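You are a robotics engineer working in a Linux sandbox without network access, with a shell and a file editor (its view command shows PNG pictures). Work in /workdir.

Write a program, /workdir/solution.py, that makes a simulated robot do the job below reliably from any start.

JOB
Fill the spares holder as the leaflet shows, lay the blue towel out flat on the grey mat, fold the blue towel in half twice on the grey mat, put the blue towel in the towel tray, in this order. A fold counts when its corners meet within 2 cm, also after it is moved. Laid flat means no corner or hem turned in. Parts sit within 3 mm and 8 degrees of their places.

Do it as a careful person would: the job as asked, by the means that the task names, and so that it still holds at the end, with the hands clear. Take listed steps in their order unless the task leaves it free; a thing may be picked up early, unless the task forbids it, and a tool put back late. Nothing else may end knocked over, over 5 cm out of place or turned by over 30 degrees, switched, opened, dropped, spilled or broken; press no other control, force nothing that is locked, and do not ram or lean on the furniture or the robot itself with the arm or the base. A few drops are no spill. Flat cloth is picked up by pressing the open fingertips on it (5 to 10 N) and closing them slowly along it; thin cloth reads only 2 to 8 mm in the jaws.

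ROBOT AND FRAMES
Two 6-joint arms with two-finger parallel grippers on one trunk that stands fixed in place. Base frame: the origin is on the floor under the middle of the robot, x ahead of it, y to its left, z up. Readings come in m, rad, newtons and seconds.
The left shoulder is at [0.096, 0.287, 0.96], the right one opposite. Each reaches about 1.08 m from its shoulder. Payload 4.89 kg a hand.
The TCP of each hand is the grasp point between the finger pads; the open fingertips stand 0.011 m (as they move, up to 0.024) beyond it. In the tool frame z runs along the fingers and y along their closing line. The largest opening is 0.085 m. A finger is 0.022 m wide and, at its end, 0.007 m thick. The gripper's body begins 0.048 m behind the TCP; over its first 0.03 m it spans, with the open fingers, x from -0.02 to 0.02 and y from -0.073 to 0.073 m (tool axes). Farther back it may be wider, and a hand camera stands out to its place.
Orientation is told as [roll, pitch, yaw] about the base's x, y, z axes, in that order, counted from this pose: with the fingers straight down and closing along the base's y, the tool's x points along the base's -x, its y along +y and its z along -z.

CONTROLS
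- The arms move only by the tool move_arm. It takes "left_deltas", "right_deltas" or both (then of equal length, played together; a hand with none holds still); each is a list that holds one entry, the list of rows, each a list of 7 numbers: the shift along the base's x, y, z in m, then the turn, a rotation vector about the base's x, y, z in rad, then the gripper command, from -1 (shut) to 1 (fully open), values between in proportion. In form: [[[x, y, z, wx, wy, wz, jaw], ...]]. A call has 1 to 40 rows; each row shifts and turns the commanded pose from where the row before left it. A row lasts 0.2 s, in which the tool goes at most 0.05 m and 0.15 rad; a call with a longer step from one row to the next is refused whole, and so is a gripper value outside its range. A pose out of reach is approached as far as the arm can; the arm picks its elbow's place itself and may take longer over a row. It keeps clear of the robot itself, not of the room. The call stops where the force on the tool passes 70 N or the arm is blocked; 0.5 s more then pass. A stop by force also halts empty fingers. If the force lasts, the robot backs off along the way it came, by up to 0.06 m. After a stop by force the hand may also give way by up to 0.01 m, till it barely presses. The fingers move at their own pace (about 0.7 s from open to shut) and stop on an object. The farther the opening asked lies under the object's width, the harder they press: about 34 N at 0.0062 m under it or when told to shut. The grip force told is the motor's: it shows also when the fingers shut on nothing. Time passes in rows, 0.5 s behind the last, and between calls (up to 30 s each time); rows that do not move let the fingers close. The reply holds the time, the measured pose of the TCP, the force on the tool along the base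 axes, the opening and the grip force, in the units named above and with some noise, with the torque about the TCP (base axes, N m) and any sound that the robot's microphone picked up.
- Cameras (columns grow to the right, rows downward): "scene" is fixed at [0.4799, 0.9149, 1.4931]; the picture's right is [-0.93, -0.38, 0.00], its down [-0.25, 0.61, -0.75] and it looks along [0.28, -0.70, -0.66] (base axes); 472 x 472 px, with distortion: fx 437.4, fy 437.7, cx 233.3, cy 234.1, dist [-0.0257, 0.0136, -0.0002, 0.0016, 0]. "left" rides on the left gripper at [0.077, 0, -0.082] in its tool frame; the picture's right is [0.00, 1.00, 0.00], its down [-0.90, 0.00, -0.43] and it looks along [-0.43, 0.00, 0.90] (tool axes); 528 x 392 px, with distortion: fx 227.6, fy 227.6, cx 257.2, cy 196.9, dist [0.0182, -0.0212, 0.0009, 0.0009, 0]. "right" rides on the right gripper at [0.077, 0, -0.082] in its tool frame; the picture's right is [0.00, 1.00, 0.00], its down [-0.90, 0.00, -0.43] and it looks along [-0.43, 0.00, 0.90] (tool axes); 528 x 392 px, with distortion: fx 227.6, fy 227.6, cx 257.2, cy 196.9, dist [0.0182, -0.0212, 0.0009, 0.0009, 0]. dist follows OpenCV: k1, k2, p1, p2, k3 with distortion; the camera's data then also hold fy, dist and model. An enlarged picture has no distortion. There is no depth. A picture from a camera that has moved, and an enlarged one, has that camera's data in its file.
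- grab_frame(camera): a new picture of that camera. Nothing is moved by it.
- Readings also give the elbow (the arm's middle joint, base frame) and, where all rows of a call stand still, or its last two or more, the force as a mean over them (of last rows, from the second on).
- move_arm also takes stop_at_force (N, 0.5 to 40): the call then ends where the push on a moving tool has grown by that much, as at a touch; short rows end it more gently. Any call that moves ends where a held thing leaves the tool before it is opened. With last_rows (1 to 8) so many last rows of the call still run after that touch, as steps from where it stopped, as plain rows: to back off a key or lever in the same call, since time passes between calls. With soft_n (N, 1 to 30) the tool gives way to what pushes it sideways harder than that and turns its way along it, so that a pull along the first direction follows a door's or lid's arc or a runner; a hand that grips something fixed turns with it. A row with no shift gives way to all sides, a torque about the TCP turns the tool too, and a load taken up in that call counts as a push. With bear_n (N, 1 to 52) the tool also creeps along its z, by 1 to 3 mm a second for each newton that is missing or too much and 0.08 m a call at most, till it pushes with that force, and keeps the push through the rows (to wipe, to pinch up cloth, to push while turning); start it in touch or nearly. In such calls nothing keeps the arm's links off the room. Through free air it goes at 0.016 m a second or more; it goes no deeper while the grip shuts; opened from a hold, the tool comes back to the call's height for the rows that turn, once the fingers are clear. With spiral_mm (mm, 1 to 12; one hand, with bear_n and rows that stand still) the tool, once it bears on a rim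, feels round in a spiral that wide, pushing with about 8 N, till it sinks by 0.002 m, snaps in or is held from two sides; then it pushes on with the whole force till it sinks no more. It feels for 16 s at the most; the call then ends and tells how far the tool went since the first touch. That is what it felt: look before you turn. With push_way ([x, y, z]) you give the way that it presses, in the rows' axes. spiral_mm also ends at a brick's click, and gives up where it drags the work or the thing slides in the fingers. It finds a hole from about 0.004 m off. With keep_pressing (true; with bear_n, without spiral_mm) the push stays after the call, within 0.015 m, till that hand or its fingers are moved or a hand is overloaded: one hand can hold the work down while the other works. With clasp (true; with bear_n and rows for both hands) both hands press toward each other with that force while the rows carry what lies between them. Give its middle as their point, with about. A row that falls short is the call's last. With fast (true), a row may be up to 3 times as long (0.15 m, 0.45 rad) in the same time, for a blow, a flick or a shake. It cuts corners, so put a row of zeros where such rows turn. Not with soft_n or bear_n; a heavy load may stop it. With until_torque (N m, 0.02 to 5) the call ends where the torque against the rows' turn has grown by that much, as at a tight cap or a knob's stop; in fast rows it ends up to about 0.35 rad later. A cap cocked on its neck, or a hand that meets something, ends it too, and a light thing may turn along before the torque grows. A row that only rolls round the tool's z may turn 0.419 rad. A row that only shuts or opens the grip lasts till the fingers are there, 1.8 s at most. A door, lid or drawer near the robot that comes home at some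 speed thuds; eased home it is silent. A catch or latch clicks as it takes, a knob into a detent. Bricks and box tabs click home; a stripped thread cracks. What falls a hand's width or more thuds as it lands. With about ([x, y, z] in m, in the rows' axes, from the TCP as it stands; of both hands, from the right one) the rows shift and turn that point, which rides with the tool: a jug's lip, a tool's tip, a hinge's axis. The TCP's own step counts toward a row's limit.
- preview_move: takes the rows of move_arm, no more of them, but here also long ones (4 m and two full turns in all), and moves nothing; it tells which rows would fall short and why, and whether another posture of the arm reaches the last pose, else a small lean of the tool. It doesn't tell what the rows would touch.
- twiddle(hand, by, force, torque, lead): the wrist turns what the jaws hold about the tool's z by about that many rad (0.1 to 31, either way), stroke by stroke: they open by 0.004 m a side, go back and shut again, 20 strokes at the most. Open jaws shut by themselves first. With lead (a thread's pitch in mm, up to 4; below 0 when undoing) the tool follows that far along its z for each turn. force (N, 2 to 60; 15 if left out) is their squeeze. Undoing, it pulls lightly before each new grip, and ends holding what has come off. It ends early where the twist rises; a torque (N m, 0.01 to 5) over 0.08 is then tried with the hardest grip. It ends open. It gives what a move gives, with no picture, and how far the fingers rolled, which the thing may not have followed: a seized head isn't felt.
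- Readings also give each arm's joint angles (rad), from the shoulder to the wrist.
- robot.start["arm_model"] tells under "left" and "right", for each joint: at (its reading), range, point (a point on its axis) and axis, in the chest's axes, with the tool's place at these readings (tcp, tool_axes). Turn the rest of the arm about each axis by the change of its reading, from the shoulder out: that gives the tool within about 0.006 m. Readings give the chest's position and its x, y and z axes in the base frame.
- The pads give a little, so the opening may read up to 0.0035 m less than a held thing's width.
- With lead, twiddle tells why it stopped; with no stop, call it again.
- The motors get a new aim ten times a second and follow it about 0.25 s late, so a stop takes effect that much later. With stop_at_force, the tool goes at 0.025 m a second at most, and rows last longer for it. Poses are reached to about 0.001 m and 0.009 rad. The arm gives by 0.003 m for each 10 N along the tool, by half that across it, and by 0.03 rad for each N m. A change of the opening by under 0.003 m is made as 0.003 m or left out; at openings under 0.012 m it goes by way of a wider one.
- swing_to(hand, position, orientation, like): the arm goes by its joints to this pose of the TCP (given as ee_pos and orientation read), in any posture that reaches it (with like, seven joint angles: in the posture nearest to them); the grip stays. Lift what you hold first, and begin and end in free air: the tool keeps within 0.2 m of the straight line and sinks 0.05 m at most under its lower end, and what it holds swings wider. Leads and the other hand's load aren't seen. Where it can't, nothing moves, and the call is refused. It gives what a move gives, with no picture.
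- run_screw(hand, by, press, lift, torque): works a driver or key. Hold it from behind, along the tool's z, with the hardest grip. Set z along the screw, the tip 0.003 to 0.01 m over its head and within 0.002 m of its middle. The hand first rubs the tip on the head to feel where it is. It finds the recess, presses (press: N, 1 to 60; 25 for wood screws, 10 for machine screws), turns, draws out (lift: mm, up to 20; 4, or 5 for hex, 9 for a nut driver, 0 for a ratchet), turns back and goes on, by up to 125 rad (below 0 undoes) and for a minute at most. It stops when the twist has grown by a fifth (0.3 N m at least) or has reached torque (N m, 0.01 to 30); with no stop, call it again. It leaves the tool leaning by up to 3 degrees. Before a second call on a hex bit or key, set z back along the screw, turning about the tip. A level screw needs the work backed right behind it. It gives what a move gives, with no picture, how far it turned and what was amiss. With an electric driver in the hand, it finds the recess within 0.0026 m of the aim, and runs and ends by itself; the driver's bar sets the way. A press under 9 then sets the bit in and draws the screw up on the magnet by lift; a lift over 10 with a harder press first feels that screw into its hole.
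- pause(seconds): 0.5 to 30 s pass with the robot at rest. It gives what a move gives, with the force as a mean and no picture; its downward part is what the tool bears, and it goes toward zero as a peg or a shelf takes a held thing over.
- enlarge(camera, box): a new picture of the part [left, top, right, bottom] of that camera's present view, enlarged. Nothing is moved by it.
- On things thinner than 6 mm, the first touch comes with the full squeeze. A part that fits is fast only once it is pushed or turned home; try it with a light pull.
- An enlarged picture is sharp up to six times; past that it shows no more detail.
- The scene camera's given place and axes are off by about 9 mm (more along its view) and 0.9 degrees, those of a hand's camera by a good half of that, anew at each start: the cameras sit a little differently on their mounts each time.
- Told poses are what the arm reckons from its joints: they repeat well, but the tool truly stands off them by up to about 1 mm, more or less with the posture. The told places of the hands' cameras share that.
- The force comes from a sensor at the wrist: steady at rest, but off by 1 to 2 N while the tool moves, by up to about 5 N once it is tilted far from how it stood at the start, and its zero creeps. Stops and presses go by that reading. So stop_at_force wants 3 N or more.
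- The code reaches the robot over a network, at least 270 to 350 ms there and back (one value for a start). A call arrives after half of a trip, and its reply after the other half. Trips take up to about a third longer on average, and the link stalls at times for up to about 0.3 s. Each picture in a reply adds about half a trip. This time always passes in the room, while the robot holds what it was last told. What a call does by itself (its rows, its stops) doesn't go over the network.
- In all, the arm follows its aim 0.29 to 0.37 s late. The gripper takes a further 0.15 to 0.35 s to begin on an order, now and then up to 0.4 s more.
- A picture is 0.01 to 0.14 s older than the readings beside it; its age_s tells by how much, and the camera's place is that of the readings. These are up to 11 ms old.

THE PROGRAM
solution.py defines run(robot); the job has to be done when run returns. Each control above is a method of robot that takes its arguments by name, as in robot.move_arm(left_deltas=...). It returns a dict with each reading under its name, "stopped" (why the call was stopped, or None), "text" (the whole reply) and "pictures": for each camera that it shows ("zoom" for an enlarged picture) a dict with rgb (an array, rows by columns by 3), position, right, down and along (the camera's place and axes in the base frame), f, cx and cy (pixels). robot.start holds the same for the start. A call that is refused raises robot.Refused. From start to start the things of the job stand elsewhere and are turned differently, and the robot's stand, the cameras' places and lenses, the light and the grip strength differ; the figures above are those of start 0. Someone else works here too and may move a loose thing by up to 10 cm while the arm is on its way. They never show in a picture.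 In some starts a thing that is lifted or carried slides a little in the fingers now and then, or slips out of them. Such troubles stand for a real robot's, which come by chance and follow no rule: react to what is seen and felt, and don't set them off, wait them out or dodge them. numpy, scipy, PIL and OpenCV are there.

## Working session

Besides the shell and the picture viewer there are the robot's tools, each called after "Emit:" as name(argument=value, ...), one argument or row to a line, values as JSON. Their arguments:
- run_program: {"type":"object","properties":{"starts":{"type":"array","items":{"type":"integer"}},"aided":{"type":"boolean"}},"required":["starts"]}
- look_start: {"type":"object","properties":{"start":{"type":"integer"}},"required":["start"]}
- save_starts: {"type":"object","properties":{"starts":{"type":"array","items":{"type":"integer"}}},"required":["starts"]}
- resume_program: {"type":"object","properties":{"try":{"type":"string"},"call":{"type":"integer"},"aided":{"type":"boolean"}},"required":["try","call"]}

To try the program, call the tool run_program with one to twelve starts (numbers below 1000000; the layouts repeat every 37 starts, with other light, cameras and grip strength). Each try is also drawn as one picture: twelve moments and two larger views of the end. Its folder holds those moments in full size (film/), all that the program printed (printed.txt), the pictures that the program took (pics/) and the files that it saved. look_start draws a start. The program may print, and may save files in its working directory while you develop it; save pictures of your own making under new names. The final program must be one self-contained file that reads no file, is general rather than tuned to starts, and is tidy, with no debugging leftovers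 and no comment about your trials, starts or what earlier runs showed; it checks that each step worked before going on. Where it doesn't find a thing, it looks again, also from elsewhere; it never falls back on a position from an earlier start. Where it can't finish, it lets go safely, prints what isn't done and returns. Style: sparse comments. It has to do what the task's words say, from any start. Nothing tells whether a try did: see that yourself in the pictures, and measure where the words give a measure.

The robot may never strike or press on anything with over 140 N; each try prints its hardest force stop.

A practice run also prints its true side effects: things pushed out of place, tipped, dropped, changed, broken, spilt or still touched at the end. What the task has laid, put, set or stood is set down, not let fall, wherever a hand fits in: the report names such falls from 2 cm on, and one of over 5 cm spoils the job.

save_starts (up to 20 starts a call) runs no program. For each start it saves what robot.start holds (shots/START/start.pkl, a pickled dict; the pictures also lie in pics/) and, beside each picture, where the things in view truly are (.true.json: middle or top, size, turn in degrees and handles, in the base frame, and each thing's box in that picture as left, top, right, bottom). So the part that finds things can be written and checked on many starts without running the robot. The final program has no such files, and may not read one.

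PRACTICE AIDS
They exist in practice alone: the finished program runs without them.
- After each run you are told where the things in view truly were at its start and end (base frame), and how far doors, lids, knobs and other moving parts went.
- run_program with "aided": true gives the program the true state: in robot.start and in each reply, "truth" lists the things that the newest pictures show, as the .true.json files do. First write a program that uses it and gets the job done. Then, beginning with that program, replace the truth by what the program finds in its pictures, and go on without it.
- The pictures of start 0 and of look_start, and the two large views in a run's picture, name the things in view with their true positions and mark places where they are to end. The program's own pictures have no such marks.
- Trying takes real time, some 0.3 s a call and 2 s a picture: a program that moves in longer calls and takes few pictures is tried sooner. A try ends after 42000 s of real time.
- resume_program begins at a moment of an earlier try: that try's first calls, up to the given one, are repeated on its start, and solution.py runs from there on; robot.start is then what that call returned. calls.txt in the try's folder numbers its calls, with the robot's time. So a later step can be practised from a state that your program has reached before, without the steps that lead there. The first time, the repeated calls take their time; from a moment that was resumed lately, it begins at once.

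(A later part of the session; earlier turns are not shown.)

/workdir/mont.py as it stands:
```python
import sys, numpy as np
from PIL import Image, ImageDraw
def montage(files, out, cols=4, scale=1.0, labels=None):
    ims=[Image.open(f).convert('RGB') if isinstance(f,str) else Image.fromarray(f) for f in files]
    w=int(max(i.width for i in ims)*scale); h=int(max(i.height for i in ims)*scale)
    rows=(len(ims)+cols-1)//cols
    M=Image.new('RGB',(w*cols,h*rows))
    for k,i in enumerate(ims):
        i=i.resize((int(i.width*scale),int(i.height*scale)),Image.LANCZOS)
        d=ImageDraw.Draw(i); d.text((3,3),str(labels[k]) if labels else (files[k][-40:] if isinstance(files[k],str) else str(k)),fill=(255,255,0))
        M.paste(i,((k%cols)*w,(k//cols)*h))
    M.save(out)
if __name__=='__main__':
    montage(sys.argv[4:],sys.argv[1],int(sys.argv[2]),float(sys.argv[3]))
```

View /workdir/view/a.png

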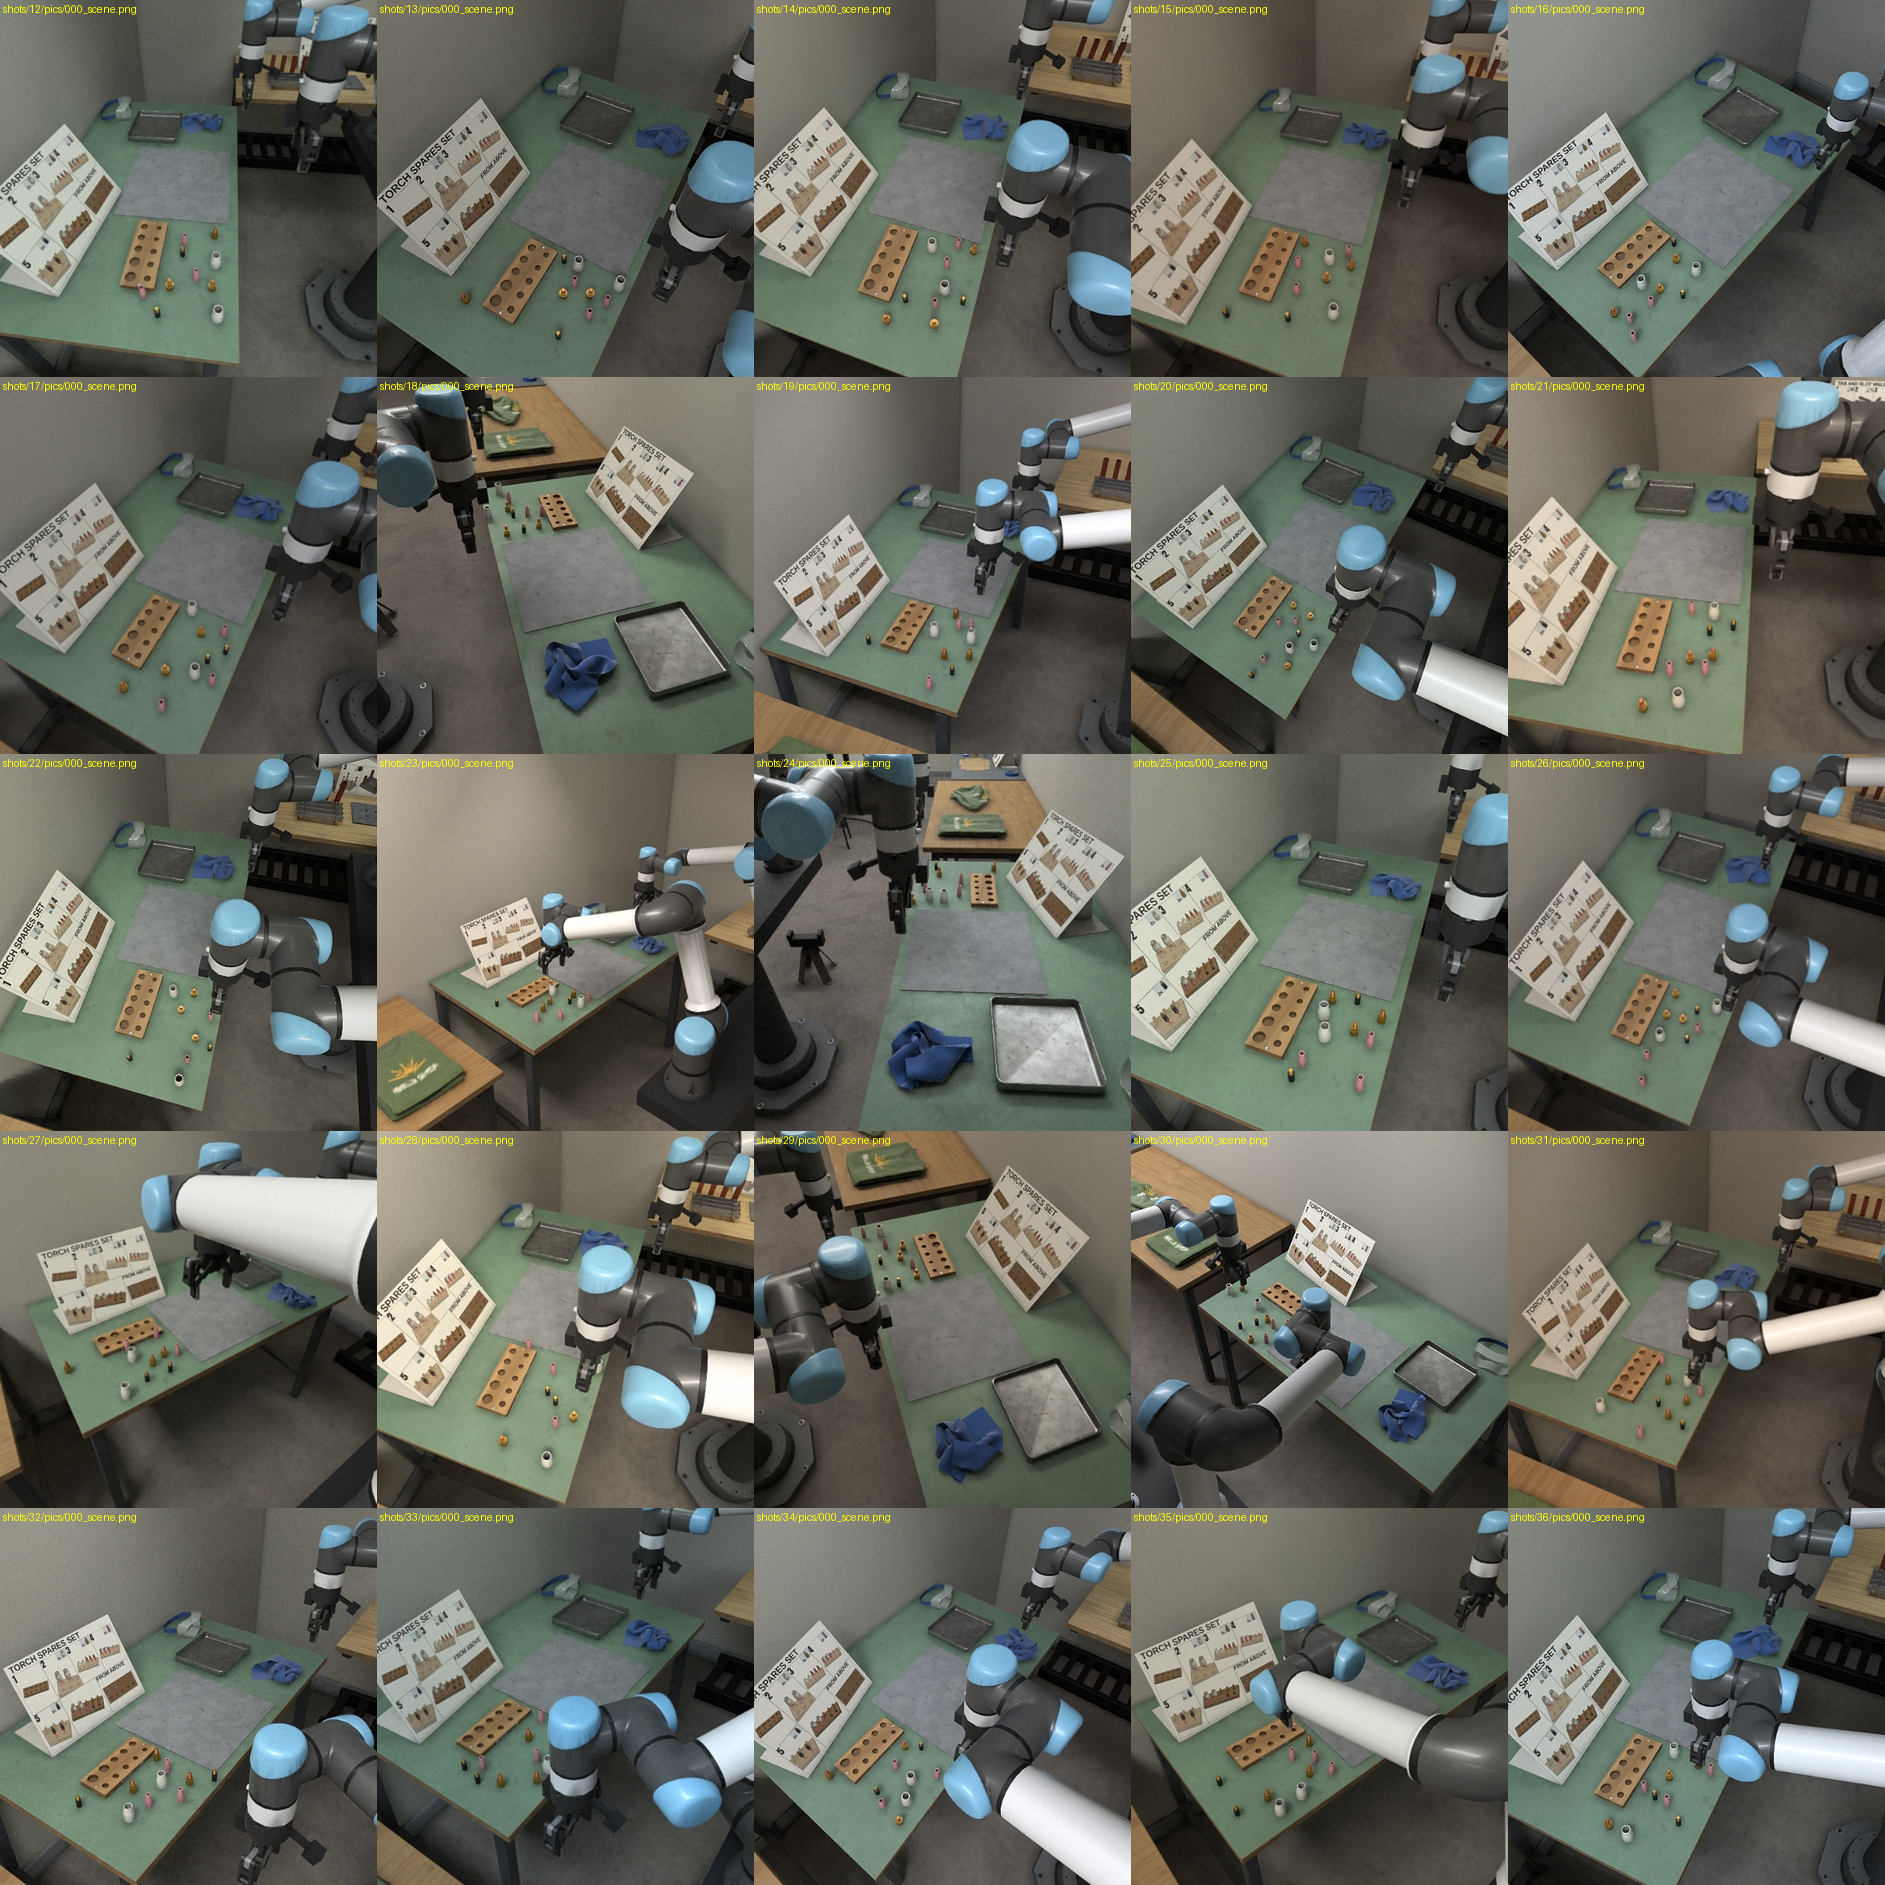

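View /workdir/view/b.png

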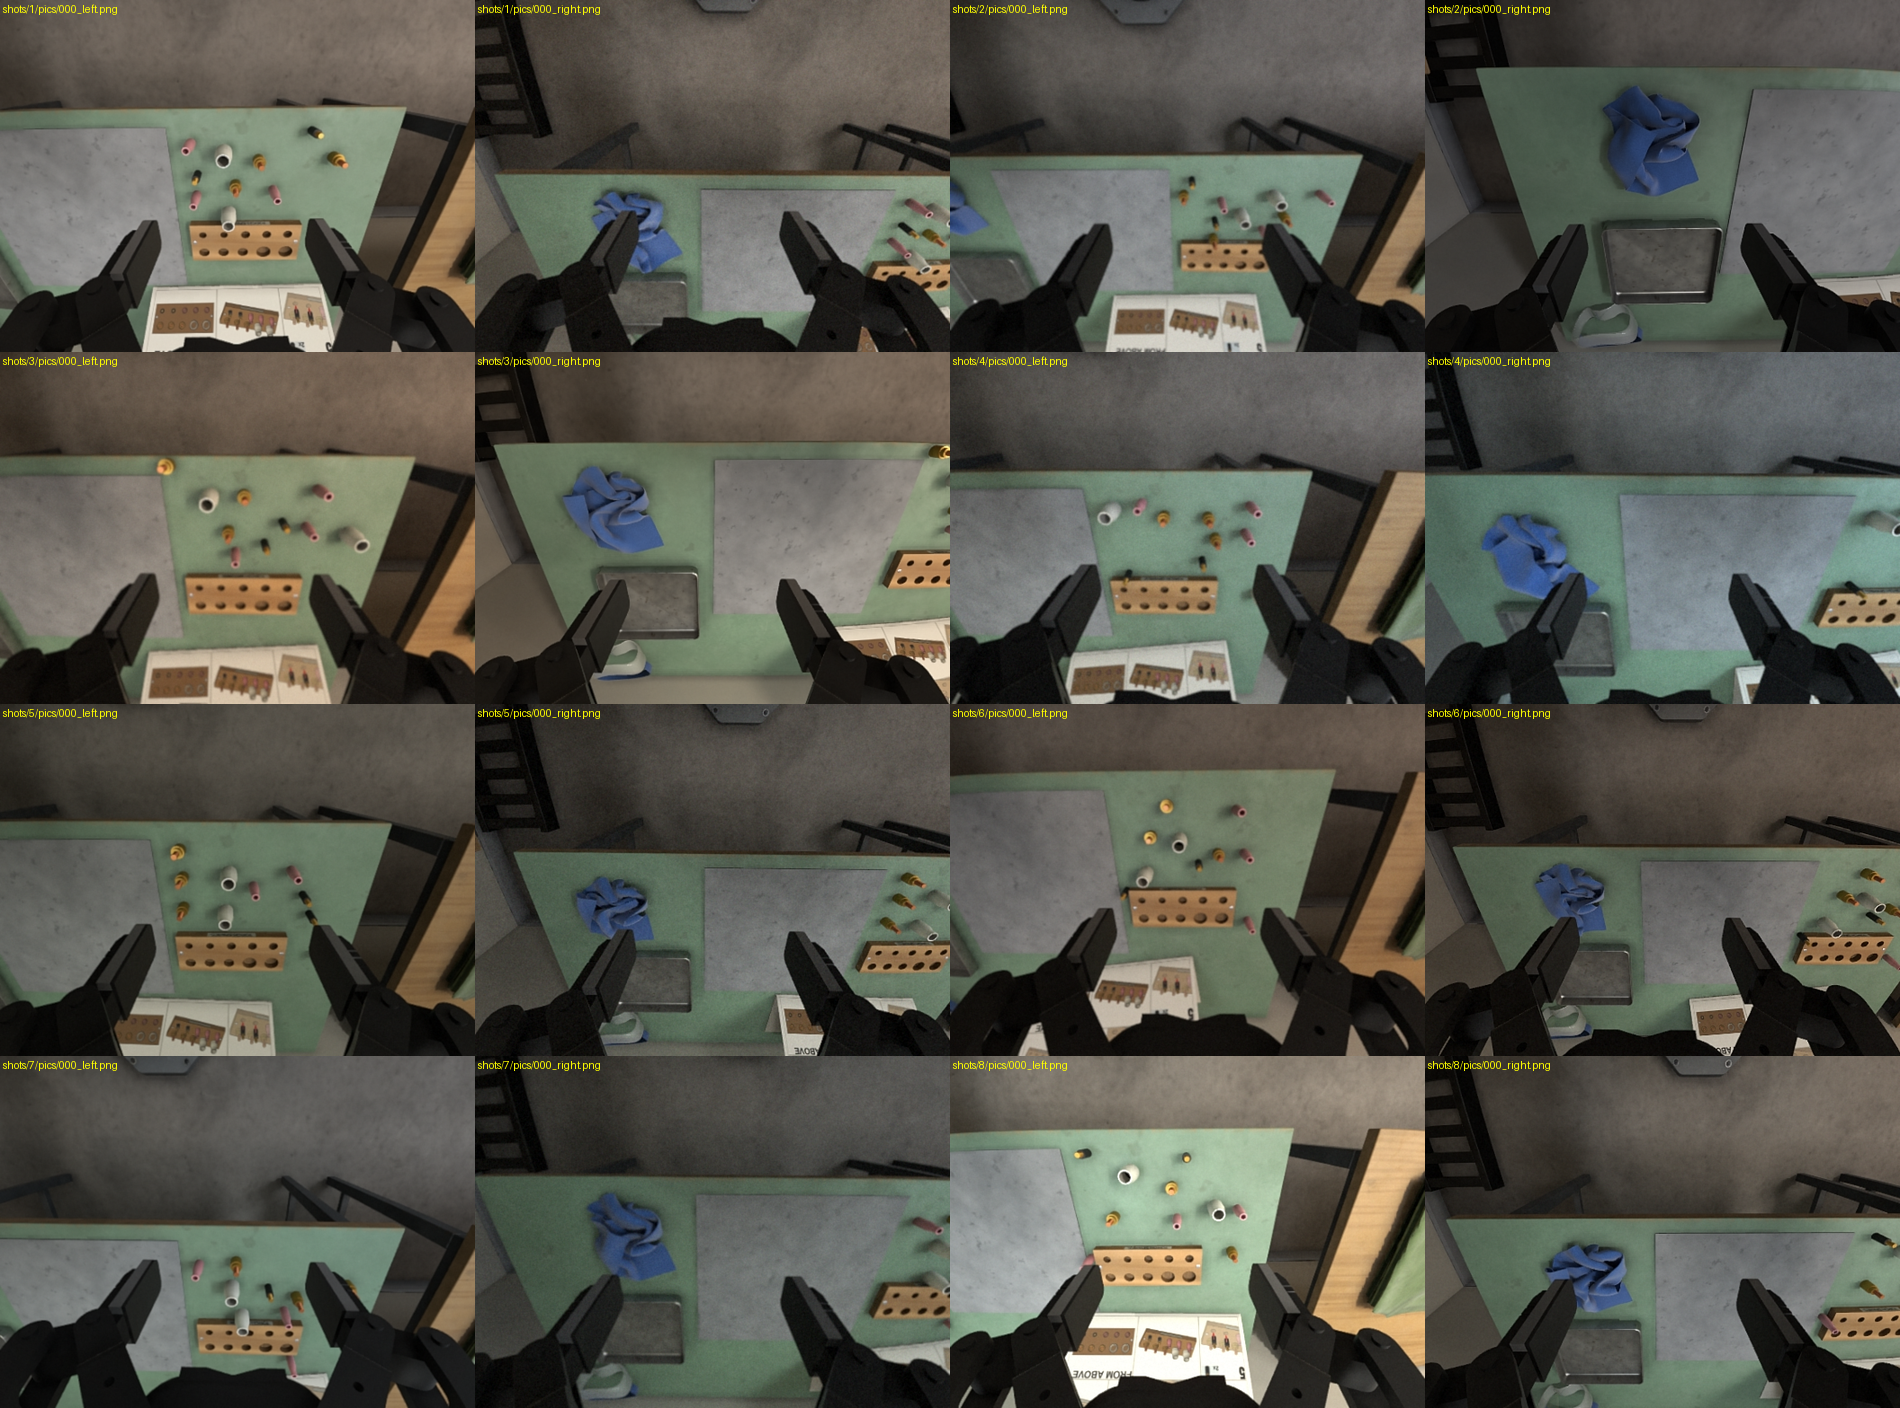

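```bash
cd /workdir; mkdir -p src exp; cat > src/base0.py <<'E'
import numpy as np, cv2, pickle, time
from scipy.spatial.transform import Rotation as Rot

R0 = np.diag([-1.0, 1.0, -1.0])
def rpy(r=0, p=0, y=0):
    return Rot.from_euler('xyz', [r, p, y]).as_matrix()

class Bot:
    def __init__(s, robot):
        s.r = robot; s.last = robot.start
        s.jaw = {h: min(1, robot.start[h + '_gripper_width'] / 0.0425 - 1) for h in ('left', 'right')}
        s.n = 0
    def pos(s, h): return np.array(s.last[h + '_ee_pos'], float)
    def rot(s, h): return rpy(*s.last[h + '_orientation'])
    def rows(s, h, way, step, astep):
        p, R = s.pos(h), s.rot(h); out = []
        for w in way:
            q = p if w[0] is None else np.array(w[0], float); Q = R if w[1] is None else w[1]
            if len(w) > 2 and w[2] is not None: s.jaw[h] = w[2]
            rv = Rot.from_matrix(Q @ R.T).as_rotvec()
            n = int(max(1, np.ceil(np.linalg.norm(q - p) / step), np.ceil(np.linalg.norm(rv) / astep)))
            out += [[*((q - p) / n), *(rv / n), s.jaw[h]]] * n
            p, R = q, Q
        return [[float(v) for v in r] for r in out]
    def go(s, left=None, right=None, step=0.04, astep=0.14, **kw):
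        rows = {h: s.rows(h, w, step, astep) for h, w in (('left', left), ('right', right)) if w}
        n = max(len(r) for r in rows.values())
        for h in rows: rows[h] += [[0, 0, 0, 0, 0, 0, s.jaw[h]]] * (n - len(rows[h]))
        for i in range(0, n, 40):
            s.last = s.r.move_arm(**{h + '_deltas': [r[i:i + 40]] for h, r in rows.items()}, **kw)
            if s.last['stopped']: print('stopped', s.last['stopped']); break
        return s.last
    def save(s, name, obj):
        pickle.dump(obj, open(name + '.pkl', 'wb'))
E
cat > exp/e1.py <<'E'
def run(robot):
    b = Bot(robot)
    t0=time.time()
    r = b.go(left=[([0.80, 0.33, 1.02], rpy(0, -0.55, 0))], right=[([0.62, -0.25, 1.0], rpy(0, 0.3, 0))])
    print(time.time()-t0, r['text'], r.keys(), list(r['pictures']))
    t0=time.time()
    r = robot.grab_frame(camera='left'); print(time.time()-t0, r['text'], r.keys())
    for box in ([130,60,390,250],[130,0,260,100],[260,0,390,100],[130,100,260,200],[260,100,390,200]):
        r = robot.enlarge(camera='left', box=box); print(time.time()-t0, r['text'], {k:(v if k!='rgb' else v.shape) for k,v in r['pictures']['zoom'].items()})
    r = robot.enlarge(camera='scene', box=[0,100,160,320])
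    r = robot.grab_frame(camera='right')
    r = robot.enlarge(camera='right', box=[160,90,360,240])
    r = b.go(left=[([0.78, 0.42, 0.93], rpy(0, 0.445, 0))])
    print(r['text'])
    r = robot.grab_frame(camera='left')
    r = robot.enlarge(camera='left', box=[130,100,390,290])
    print(robot.preview_move(left_deltas=[[[0.3,0,-0.15,0,-0.445,0,1]]])['text'])
E
cat src/base0.py exp/e1.py > solution.py
```

```text
(no output)
```

Emit:
run_program(
  starts=[0],
  aided=true,
)

```text
start 0: the program ran to its end; ended at 10 s after 14 calls; force stops 0; side effects: none; picture: runs/003_start0/film.png
truly, at the start (base frame, m): wide torch cup middle [0.666, 0.402, 0.764], turned 11.0 degrees; wide torch cup middle [0.659, 0.323, 0.764], turned 62.0 degrees; gas lens middle [0.743, 0.4, 0.762], turned 86.0 degrees; gas lens middle [0.719, 0.33, 0.762], turned -175.0 degrees; gas lens middle [0.798, 0.434, 0.762], turned 9.0 degrees; small torch cup middle [0.718, 0.489, 0.763], turned -177.0 degrees; small torch cup middle [0.7, 0.529, 0.763], turned 128.0 degrees; small torch cup middle [0.787, 0.355, 0.763], turned -32.0 degrees; torch back cap middle [0.81, 0.651, 0.761], turned -124.0 degrees; torch back cap middle [0.682, 0.608, 0.761], turned 102.0 degrees; blue towel middle [0.715, -0.252, 0.758], its own corners [[0.69, -0.246, 0.741], [0.642, -0.311, 0.773], [0.665, -0.296, 0.772], [0.811, -0.191, 0.741]], 26% lying open; grey mat top [0.821, 0.1, 0.744], turned -90.0 degrees; towel tray top [0.971, -0.245, 0.744], turned -90.0 degrees
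truly, at the end (base frame, m): wide torch cup middle [0.666, 0.402, 0.764], turned 11.0 degrees; wide torch cup middle [0.659, 0.323, 0.764], turned 62.0 degrees; gas lens middle [0.743, 0.4, 0.762], turned 86.0 degrees; gas lens middle [0.719, 0.33, 0.762], turned -175.0 degrees; gas lens middle [0.798, 0.434, 0.762], turned 9.0 degrees; small torch cup middle [0.718, 0.489, 0.763], turned -177.0 degrees; small torch cup middle [0.7, 0.529, 0.763], turned 128.0 degrees; small torch cup middle [0.787, 0.355, 0.763], turned -32.0 degrees; torch back cap middle [0.81, 0.651, 0.761], turned -124.0 degrees; torch back cap middle [0.682, 0.608, 0.761], turned 102.0 degrees; blue towel middle [0.715, -0.252, 0.758], its own corners [[0.69, -0.246, 0.741], [0.642, -0.311, 0.773], [0.665, -0.296, 0.772], [0.811, -0.191, 0.741]], 26% lying open; grey mat top [0.821, 0.1, 0.744], turned -90.0 degrees; towel tray top [0.971, -0.245, 0.744], turned -90.0 degrees; leaflet middle [1.143, 0.279, 0.873], turned -84.0 degrees; towel tray middle [0.971, -0.245, 0.755], turned -90.0 degrees
 its own {'position': array([0.6921, 0.3289, 1.0496]), 'right': array([-0.0034,  1.    , -0.0027]), 'down': array([0.545 , 0.0041, 0.8384]), 'along': array([ 0.8384,  0.0014, -0.545 ]), 'f': 462.9, 'cx': 258.8, 'cy': 281.7, 'age_s': 0.048, 'rgb': (393, 528, 3)}
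1.9693231582641602 3.85 times; it has an f, cx and cy of its own {'position': array([0.6921, 0.3289, 1.0496]), 'right': array([-0.0034,  1.    , -0.0026]), 'down': array([0.5451, 0.004 , 0.8384]), 'along': array([ 0.8384,  0.0014, -0.5451]), 'f': 877.1, 'cx': 506.1, 'cy': 765.7, 'age_s': 0.035, 'rgb': (393, 528, 3)}
2.586634874343872 3.86 times; it has an f, cx and cy of its own {'position': array([0.6922, 0.3289, 1.0496]), 'right': array([-0.0034,  1.    , -0.0026]), 'down': array([0.5451, 0.004 , 0.8383]), 'along': array([ 0.8383,  0.0014, -0.5451]), 'f': 877.9, 'cx': 1.6, 'cy': 765.3, 'age_s': 0.037, 'rgb': (393, 528, 3)}
3.14851975440979 3.93 times; it has an f, cx and cy of its own {'position': array([0.6922, 0.3289, 1.0496]), 'right': array([-0.0034,  1.    , -0.0026]), 'down': array([0.5451, 0.004 , 0.8383]), 'along': array([ 0.8383,  0.0014, -0.5451]), 'f': 895.2, 'cx': 508.2, 'cy': 380.5, 'age_s': 0.028, 'rgb': (393, 528, 3)}
3.7559432983398438 3.93 times; it has an f, cx and cy of its own {'position': array([0.6921, 0.3289, 1.0496]), 'right': array([-0.0034,  1.    , -0.0026]), 'down': array([0.5451, 0.004 , 0.8383]), 'along': array([ 0.8383,  0.0014, -0.5451]), 'f': 895.2, 'cx': -1.3, 'cy': 380.5, 'age_s': 0.033, 'rgb': (393, 528, 3)}
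t: 8.6
left_ee_pos: [0.7798, 0.4207, 0.9305]
left_orientation: [0.002, 0.436, 0.0]
left_ft_force: [1.1, -1.4, 0.1]
left_ft_torque: [0.19, 0.13, -0.1]
left_gripper_width: 0.0852
left_gripper_force: 0.1
left_joint angles: [-0.164, 0.888, 0.0, 0.775, 1.234, 1.641, -0.15]
left_elbow: [0.3868, 0.467, 1.2282]
right_ee_pos: [0.6198, -0.2499, 1.0003]
right_orientation: [-0.003, 0.298, -0.003]
right_ft_force: [-0.6, -0.7, -0.1]
right_ft_torque: [0.06, -0.09, -0.02]
right_gripper_width: 0.0852
right_gripper_force: 0.0
right_joint angles: [0.058, 0.394, 0.0, 1.412, 1.51, 1.557, 0.059]
right_elbow: [0.2221, -0.4031, 1.3521]
left joints allow a turn about the tool's z of: [2.793, -3.142]
chest position: [-0.0001, -0.0001, 0.9601]
chest axes: [[1.0, 0.0, 0.0001], [0.0, 1.0, 0.0001], [-0.0001, -0.0001, 1.0]]
left hand would fall short: row 1 (row 1: joint 3 at its end (1 is at the shoulder); short by 0.191 m and 0.244 rad; no clear posture reaches the last pose from here)
```

```bash
cd /workdir; ls runs/003_start0 runs/003_start0/pics | grep -v json; cat runs/003_start0/calls.txt; head -c 2500 runs/003_start0/printed.txt
```

```text
runs/003_start0:
calls.txt
film
film.png
pics
printed.txt
solution.py

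runs/003_start0/pics:
000_left.png
000_right.png
000_scene.png
002_left.png
003_zoom.png
004_zoom.png
005_zoom.png
006_zoom.png
007_zoom.png
008_zoom.png
010_right.png
011_zoom.png
013_left.png
014_zoom.png
1 2.0 s move_arm
2 2.3 s grab_frame
3 2.7 s enlarge
4 3.2 s enlarge
5 3.7 s enlarge
6 4.2 s enlarge
7 4.6 s enlarge
8 5.1 s enlarge
9 5.5 s grab_frame
10 6.0 s enlarge
11 8.6 s move_arm
12 9.0 s grab_frame
13 9.5 s enlarge
14 9.9 s preview_move
1.3788683414459229 t: 2.0
left_ee_pos: [0.7998, 0.3297, 1.0198]
left_orientation: [-0.004, -0.545, 0.005]
left_ft_force: [-0.4, 1.4, -0.3]
left_ft_torque: [-0.15, -0.02, -0.08]
left_gripper_width: 0.0852
left_gripper_force: 0.1
left_joint angles: [-0.072, 0.41, 0.0, 1.621, 2.576, 1.534, -0.058]
left_elbow: [0.2299, 0.4252, 1.3499]
right_ee_pos: [0.6199, -0.25, 1.0002]
right_orientation: [-0.003, 0.298, -0.003]
right_ft_force: [-1.3, -0.9, 0.5]
right_ft_torque: [0.1, -0.2, -0.02]
right_gripper_width: 0.0852
right_gripper_force: 0.1
right_joint angles: [0.058, 0.394, 0.0, 1.412, 1.508, 1.557, 0.059]
right_elbow: [0.2219, -0.4039, 1.352]
left joints allow a turn about the tool's z of: [2.967, -2.967]
right joints allow a turn about the tool's z of: [2.967, -2.967]
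chest position: [0.0, 0.0, 0.9601]
chest axes: [[1.0, -0.0001, 0.0], [0.0001, 1.0, 0.0], [0.0, 0.0, 1.0]] dict_keys(['stopped', 'text', 't', 'left_ee_pos', 'left_orientation', 'left_ft_force', 'left_ft_torque', 'left_gripper_width', 'left_gripper_force', 'left_joint angles', 'left_elbow', 'right_ee_pos', 'right_orientation', 'right_ft_force', 'right_ft_torque', 'right_gripper_width', 'right_gripper_force', 'right_joint angles', 'right_elbow', "left joints allow a turn about the tool's z of", "right joints allow a turn about the tool's z of", 'chest position', 'chest axes', 'truth', 'pictures']) []
0.7245388031005859 taken dict_keys(['stopped', 'text', 'taken', 'truth', 'pictures'])
1.3614635467529297 2.03 times; it has an f, cx and cy of its own {'position': array([0.6921, 0.3289, 1.0496]), 'right': array([-0.0034,  1.    , -0.0027]), 'down': array([0.545 , 0.0041, 0.8384]), 'along': array([ 0.8384,  0.0014, -0.545 ]), 'f': 462.9, 'cx': 258.8, 'cy': 281.7, 'age_s': 0.048, 'rgb': (393, 528, 3)}
1.9693231582641602 3.85 times; it has an f, cx and cy of its own {'position': array([0.6921, 0.3289, 1.0496]), 'right': array([-0.0034,  1.    , -0.0026]), 'down': array([0.5451, 0.004 , 0.8384]), 'along': array([ 0.8384,  0.0014, -0.5451]), 'f': 877.1, 'cx': 506.1, 'cy': 765.7, 'age_s': 0.035, 'rgb': (393, 528, 3)}
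2.586634874343872 3.86 times; it has an f, cx and cy of its own {'position': array([0.6922, 0.3289, 1.0496]), 'right': array([-0.0034,  1.    , -0.0026]), 'down': array([0.5451, 0.004 , 0.8383]), 'along': array([ 0.8383,  0.0014, -0.5451]), 'f': 877.9, 'cx': 1.6, 'cy': 765.3, 'age_s': 0.037, 'rgb': (393, 528, 3)}
3.14851975440979 3.93 times; it has an f, cx and cy of its own {'position': array([0.6
```

```bash
cd /workdir; P=runs/003_start0/pics; python3 - <<'E'
from PIL import Image
import numpy as np
from mont import montage
P='runs/003_start0/pics/'
ims=[np.array(Image.open(P+f).convert('RGB').rotate(180)) for f in ['002_left.png','003_zoom.png','006_zoom.png','007_zoom.png','004_zoom.png','005_zoom.png','013_left.png','014_zoom.png','011_zoom.png']]
montage(ims,'view/a.png',3,1.15)
E
```

```text
(no output)
```

View /workdir/view/a.png

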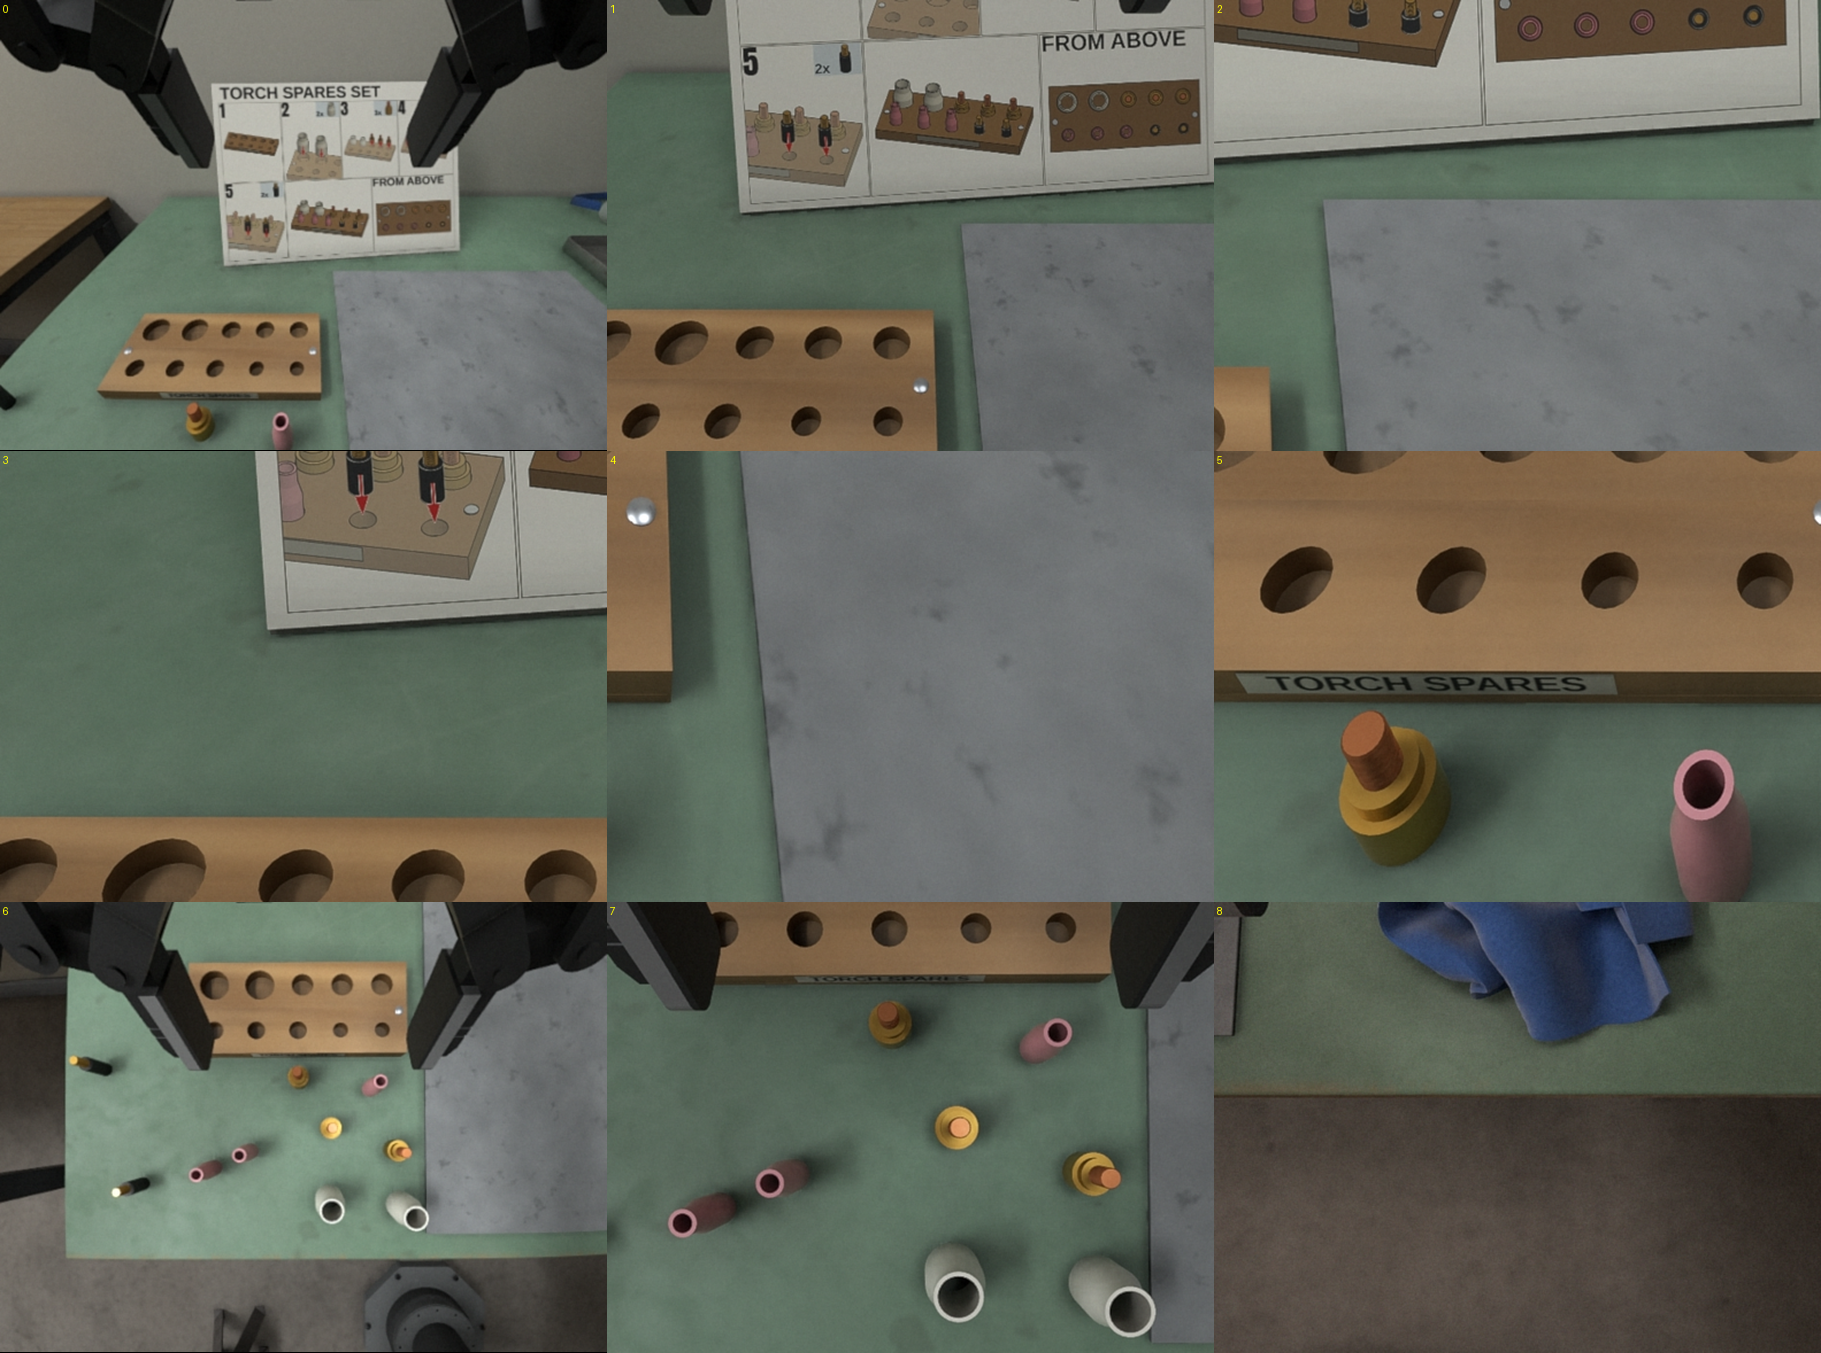

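```bash
cd /workdir; cat >> src/base0.py <<'E'
    def towel(s, r=None):
        for t in (r or s.last).get('truth', []):
            if t['name'] == 'blue towel': return t
    def look(s, cam):
        r = s.r.grab_frame(camera=cam); s.seen = r
        print('look', cam, s.towel(r))
        return r['pictures'][cam]
    def st(s, h):
        l = s.last
        print(h, 't', l['t'], l[h+'_ee_pos'], l[h+'_orientation'], 'F', l[h+'_ft_force'], 'w', l[h+'_gripper_width'], l[h+'_gripper_force'], 'wall', round(time.time()-T0,1))
T0=time.time()
E
cat > exp/e2.py <<'E'
def run(robot):
    b = Bot(robot)
    print(robot.start['truth'][-4:])
    r = b.go(left=[([0.80, 0.33, 1.05], rpy(0, -0.7, 0))], right=[([0.70, -0.25, 0.98], rpy(0, 0.2, 0))])
    robot.enlarge(camera='left', box=[170,160,360,320])
    b.look('right'); robot.enlarge(camera='right', box=[160,90,360,250])
    b.go(right=[([0.79, -0.21, 0.80], rpy(0, 0, 0.6), 0.0)]); b.st('right')
    b.go(right=[([0.79, -0.21, 0.745], None)], step=0.005, stop_at_force=5); b.st('right')
    b.look('right')
    b.go(right=[(None,None,j) for j in np.linspace(0,-1,8)], bear_n=7); b.st('right')
    b.look('right')
    b.go(right=[([0.79, -0.21, 0.9], None),([0.72, -0.05, 1.25], rpy())], left=[([0.72,0.35,1.0],rpy(-1.1,0,0)@rpy(0,0,-np.pi/2))]); b.st('right'); b.st('left')
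    b.look('left'); b.look('scene'); b.look('right')
    robot.pause(seconds=2)
    b.look('left')
    b.go(right=[([0.95, 0.1, 1.2], rpy(0,-0.5,0)), ([0.95, 0.1, 1.10], None),([0.7, 0.1, 0.78], rpy()),([0.68, 0.1, 0.76], rpy()),(None,None,1),(None,None,1),(None,None,1),([0.72,0.1,1.1],None)], left=[([0.6,0.5,1.1],rpy())]); b.st('right')
    b.look('right'); b.look('scene')
E
cat src/base0.py exp/e2.py > solution.py
cat > sheet.py <<'E'
import sys,glob,os,numpy as np
from PIL import Image
from mont import montage
def latest(): return sorted(glob.glob('runs/*'),key=os.path.getmtime)[-1]
if __name__=='__main__':
    run=sys.argv[1]; run=latest() if run=='-' else glob.glob('runs/'+run+'*')[0]
    cols=int(sys.argv[2]); sc=float(sys.argv[3])
    fs=sorted(glob.glob(run+'/pics/*.png'))
    fs=[f for f in fs if not os.path.basename(f).startswith('000')]
    if len(sys.argv)>4:
        lo,hi=int(sys.argv[4]),int(sys.argv[5]); fs=[f for f in fs if lo<=int(os.path.basename(f).split('_')[0])<=hi]
    if len(sys.argv)>6: fs=[f for f in fs if sys.argv[6] in f]
    ims=[np.array(Image.open(f).convert('RGB').rotate(0 if 'scene' in f else 180)) for f in fs]
    montage(ims,'view/a.png',cols,sc,[os.path.basename(f) for f in fs]); print(run,len(fs))
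E
```

```text
(no output)
```

Emit:
run_program(
  starts=[0],
  aided=true,
)

```text
start 0: the program ran to its end; ended at 28 s after 18 calls; force stops 0; side effects: shop towel is still touched; picture: runs/004_start0/film.png
truly, at the start (base frame, m): wide torch cup middle [0.666, 0.402, 0.764], turned 11.0 degrees; wide torch cup middle [0.659, 0.323, 0.764], turned 62.0 degrees; gas lens middle [0.743, 0.4, 0.762], turned 86.0 degrees; gas lens middle [0.719, 0.33, 0.762], turned -175.0 degrees; gas lens middle [0.798, 0.434, 0.762], turned 9.0 degrees; small torch cup middle [0.718, 0.489, 0.763], turned -177.0 degrees; small torch cup middle [0.7, 0.529, 0.763], turned 128.0 degrees; small torch cup middle [0.787, 0.355, 0.763], turned -32.0 degrees; torch back cap middle [0.81, 0.651, 0.761], turned -124.0 degrees; torch back cap middle [0.682, 0.608, 0.761], turned 102.0 degrees; blue towel middle [0.715, -0.252, 0.758], its own corners [[0.69, -0.246, 0.741], [0.642, -0.311, 0.773], [0.665, -0.296, 0.772], [0.811, -0.191, 0.741]], 26% lying open; grey mat top [0.821, 0.1, 0.744], turned -90.0 degrees; towel tray top [0.971, -0.245, 0.744], turned -90.0 degrees
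truly, at the end (base frame, m): wide torch cup middle [0.666, 0.402, 0.764], turned 11.0 degrees; wide torch cup middle [0.659, 0.323, 0.764], turned 62.0 degrees; gas lens middle [0.743, 0.4, 0.762], turned 86.0 degrees; gas lens middle [0.719, 0.33, 0.762], turned -175.0 degrees; gas lens middle [0.798, 0.434, 0.762], turned 9.0 degrees; small torch cup middle [0.718, 0.489, 0.763], turned -177.0 degrees; small torch cup middle [0.7, 0.529, 0.763], turned 128.0 degrees; small torch cup middle [0.787, 0.355, 0.763], turned -32.0 degrees; torch back cap middle [0.81, 0.651, 0.761], turned -124.0 degrees; torch back cap middle [0.682, 0.608, 0.761], turned 102.0 degrees; blue towel middle [0.715, -0.053, 1.013], its own corners [[0.73, -0.058, 0.935], [0.669, -0.021, 0.826], [0.771, -0.052, 0.948], [0.756, -0.05, 1.201]], 15% lying open; grey mat top [0.821, 0.1, 0.744], turned -90.0 degrees; towel tray top [0.971, -0.245, 0.744], turned -90.0 degrees
, 0.758], 'corners': [[0.809, -0.289, 0.762], [0.807, -0.19, 0.745], [0.675, -0.176, 0.771], [0.636, -0.308, 0.748]], 'top_z': 0.796, 'own_corners': [[0.69, -0.247, 0.741], [0.642, -0.31, 0.774], [0.677, -0.284, 0.772], [0.807, -0.19, 0.745]], 'lies_open': 0.26}
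right t 21.1 [0.7234, -0.0618, 1.2215] [0.0, 0.0, 0.047] F [-0.4, 0.4, -0.2] w 0.0024 33.9 wall 65.0
left t 21.1 [0.7208, 0.3483, 0.9998] [-0.005, -1.098, -1.567] F [2.0, 0.9, -0.6] w 0.0852 0.0 wall 65.0
look left {'name': 'blue towel', 'centre': [0.708, -0.059, 1.015], 'corners': [[0.703, -0.157, 0.946], [0.774, -0.031, 0.933], [0.693, 0.022, 0.892], [0.668, -0.093, 0.897]], 'top_z': 1.208, 'own_corners': [[0.726, -0.061, 0.936], [0.664, -0.034, 0.827], [0.761, -0.051, 0.95], [0.748, -0.054, 1.202]], 'lies_open': 0.15}
look scene {'name': 'blue towel', 'centre': [0.708, -0.056, 1.015], 'corners': [[0.67, -0.141, 0.943], [0.784, -0.059, 0.935], [0.727, 0.019, 0.891], [0.645, -0.066, 0.88]], 'top_z': 1.208, 'own_corners': [[0.728, -0.068, 0.937], [0.672, -0.017, 0.827], [0.764, -0.072, 0.95], [0.748, -0.054, 1.202]], 'lies_open': 0.15}
look right {'name': 'blue towel', 'centre': [0.707, -0.059, 1.015], 'corners': [[0.697, -0.153, 0.945], [0.778, -0.038, 0.934], [0.701, 0.02, 0.891], [0.654, -0.088, 0.879]], 'top_z': 1.208, 'own_corners': [[0.727, -0.063, 0.936], [0.66, -0.031, 0.827], [0.765, -0.056, 0.95], [0.748, -0.054, 1.202]], 'lies_open': 0.16}
look left {'name': 'blue towel', 'centre': [0.708, -0.058, 1.015], 'corners': [[0.686, -0.15, 0.944], [0.78, -0.045, 0.934], [0.71, 0.022, 0.891], [0.653, -0.081, 0.879]], 'top_z': 1.208, 'own_corners': [[0.726, -0.064, 0.936], [0.664, -0.024, 0.827], [0.765, -0.062, 0.95], [0.748, -0.054, 1.202]], 'lies_open': 0.15}
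right t 27.1 [0.7303, -0.0581, 1.2209] [0.007, -0.019, 0.038] F [-0.8, -0.6, 0.3] w 0.0024 33.8 wall 95.9
look right {'name': 'blue towel', 'centre': [0.715, -0.055, 1.013], 'corners': [[0.695, -0.148, 0.943], [0.785, -0.04, 0.932], [0.714, 0.025, 0.889], [0.661, -0.081, 0.877]], 'top_z': 1.207, 'own_corners': [[0.733, -0.062, 0.935], [0.67, -0.024, 0.825], [0.774, -0.057, 0.949], [0.756, -0.05, 1.201]], 'lies_open': 0.15}
look scene {'name': 'blue towel', 'centre': [0.715, -0.052, 1.013], 'corners': [[0.705, -0.145, 0.942], [0.785, -0.032, 0.932], [0.709, 0.028, 0.89], [0.662, -0.081, 0.877]], 'top_z': 1.207, 'own_corners': [[0.733, -0.054, 0.935], [0.668, -0.024, 0.826], [0.773, -0.049, 0.949], [0.756, -0.05, 1.201]], 'lies_open': 0.15}
```

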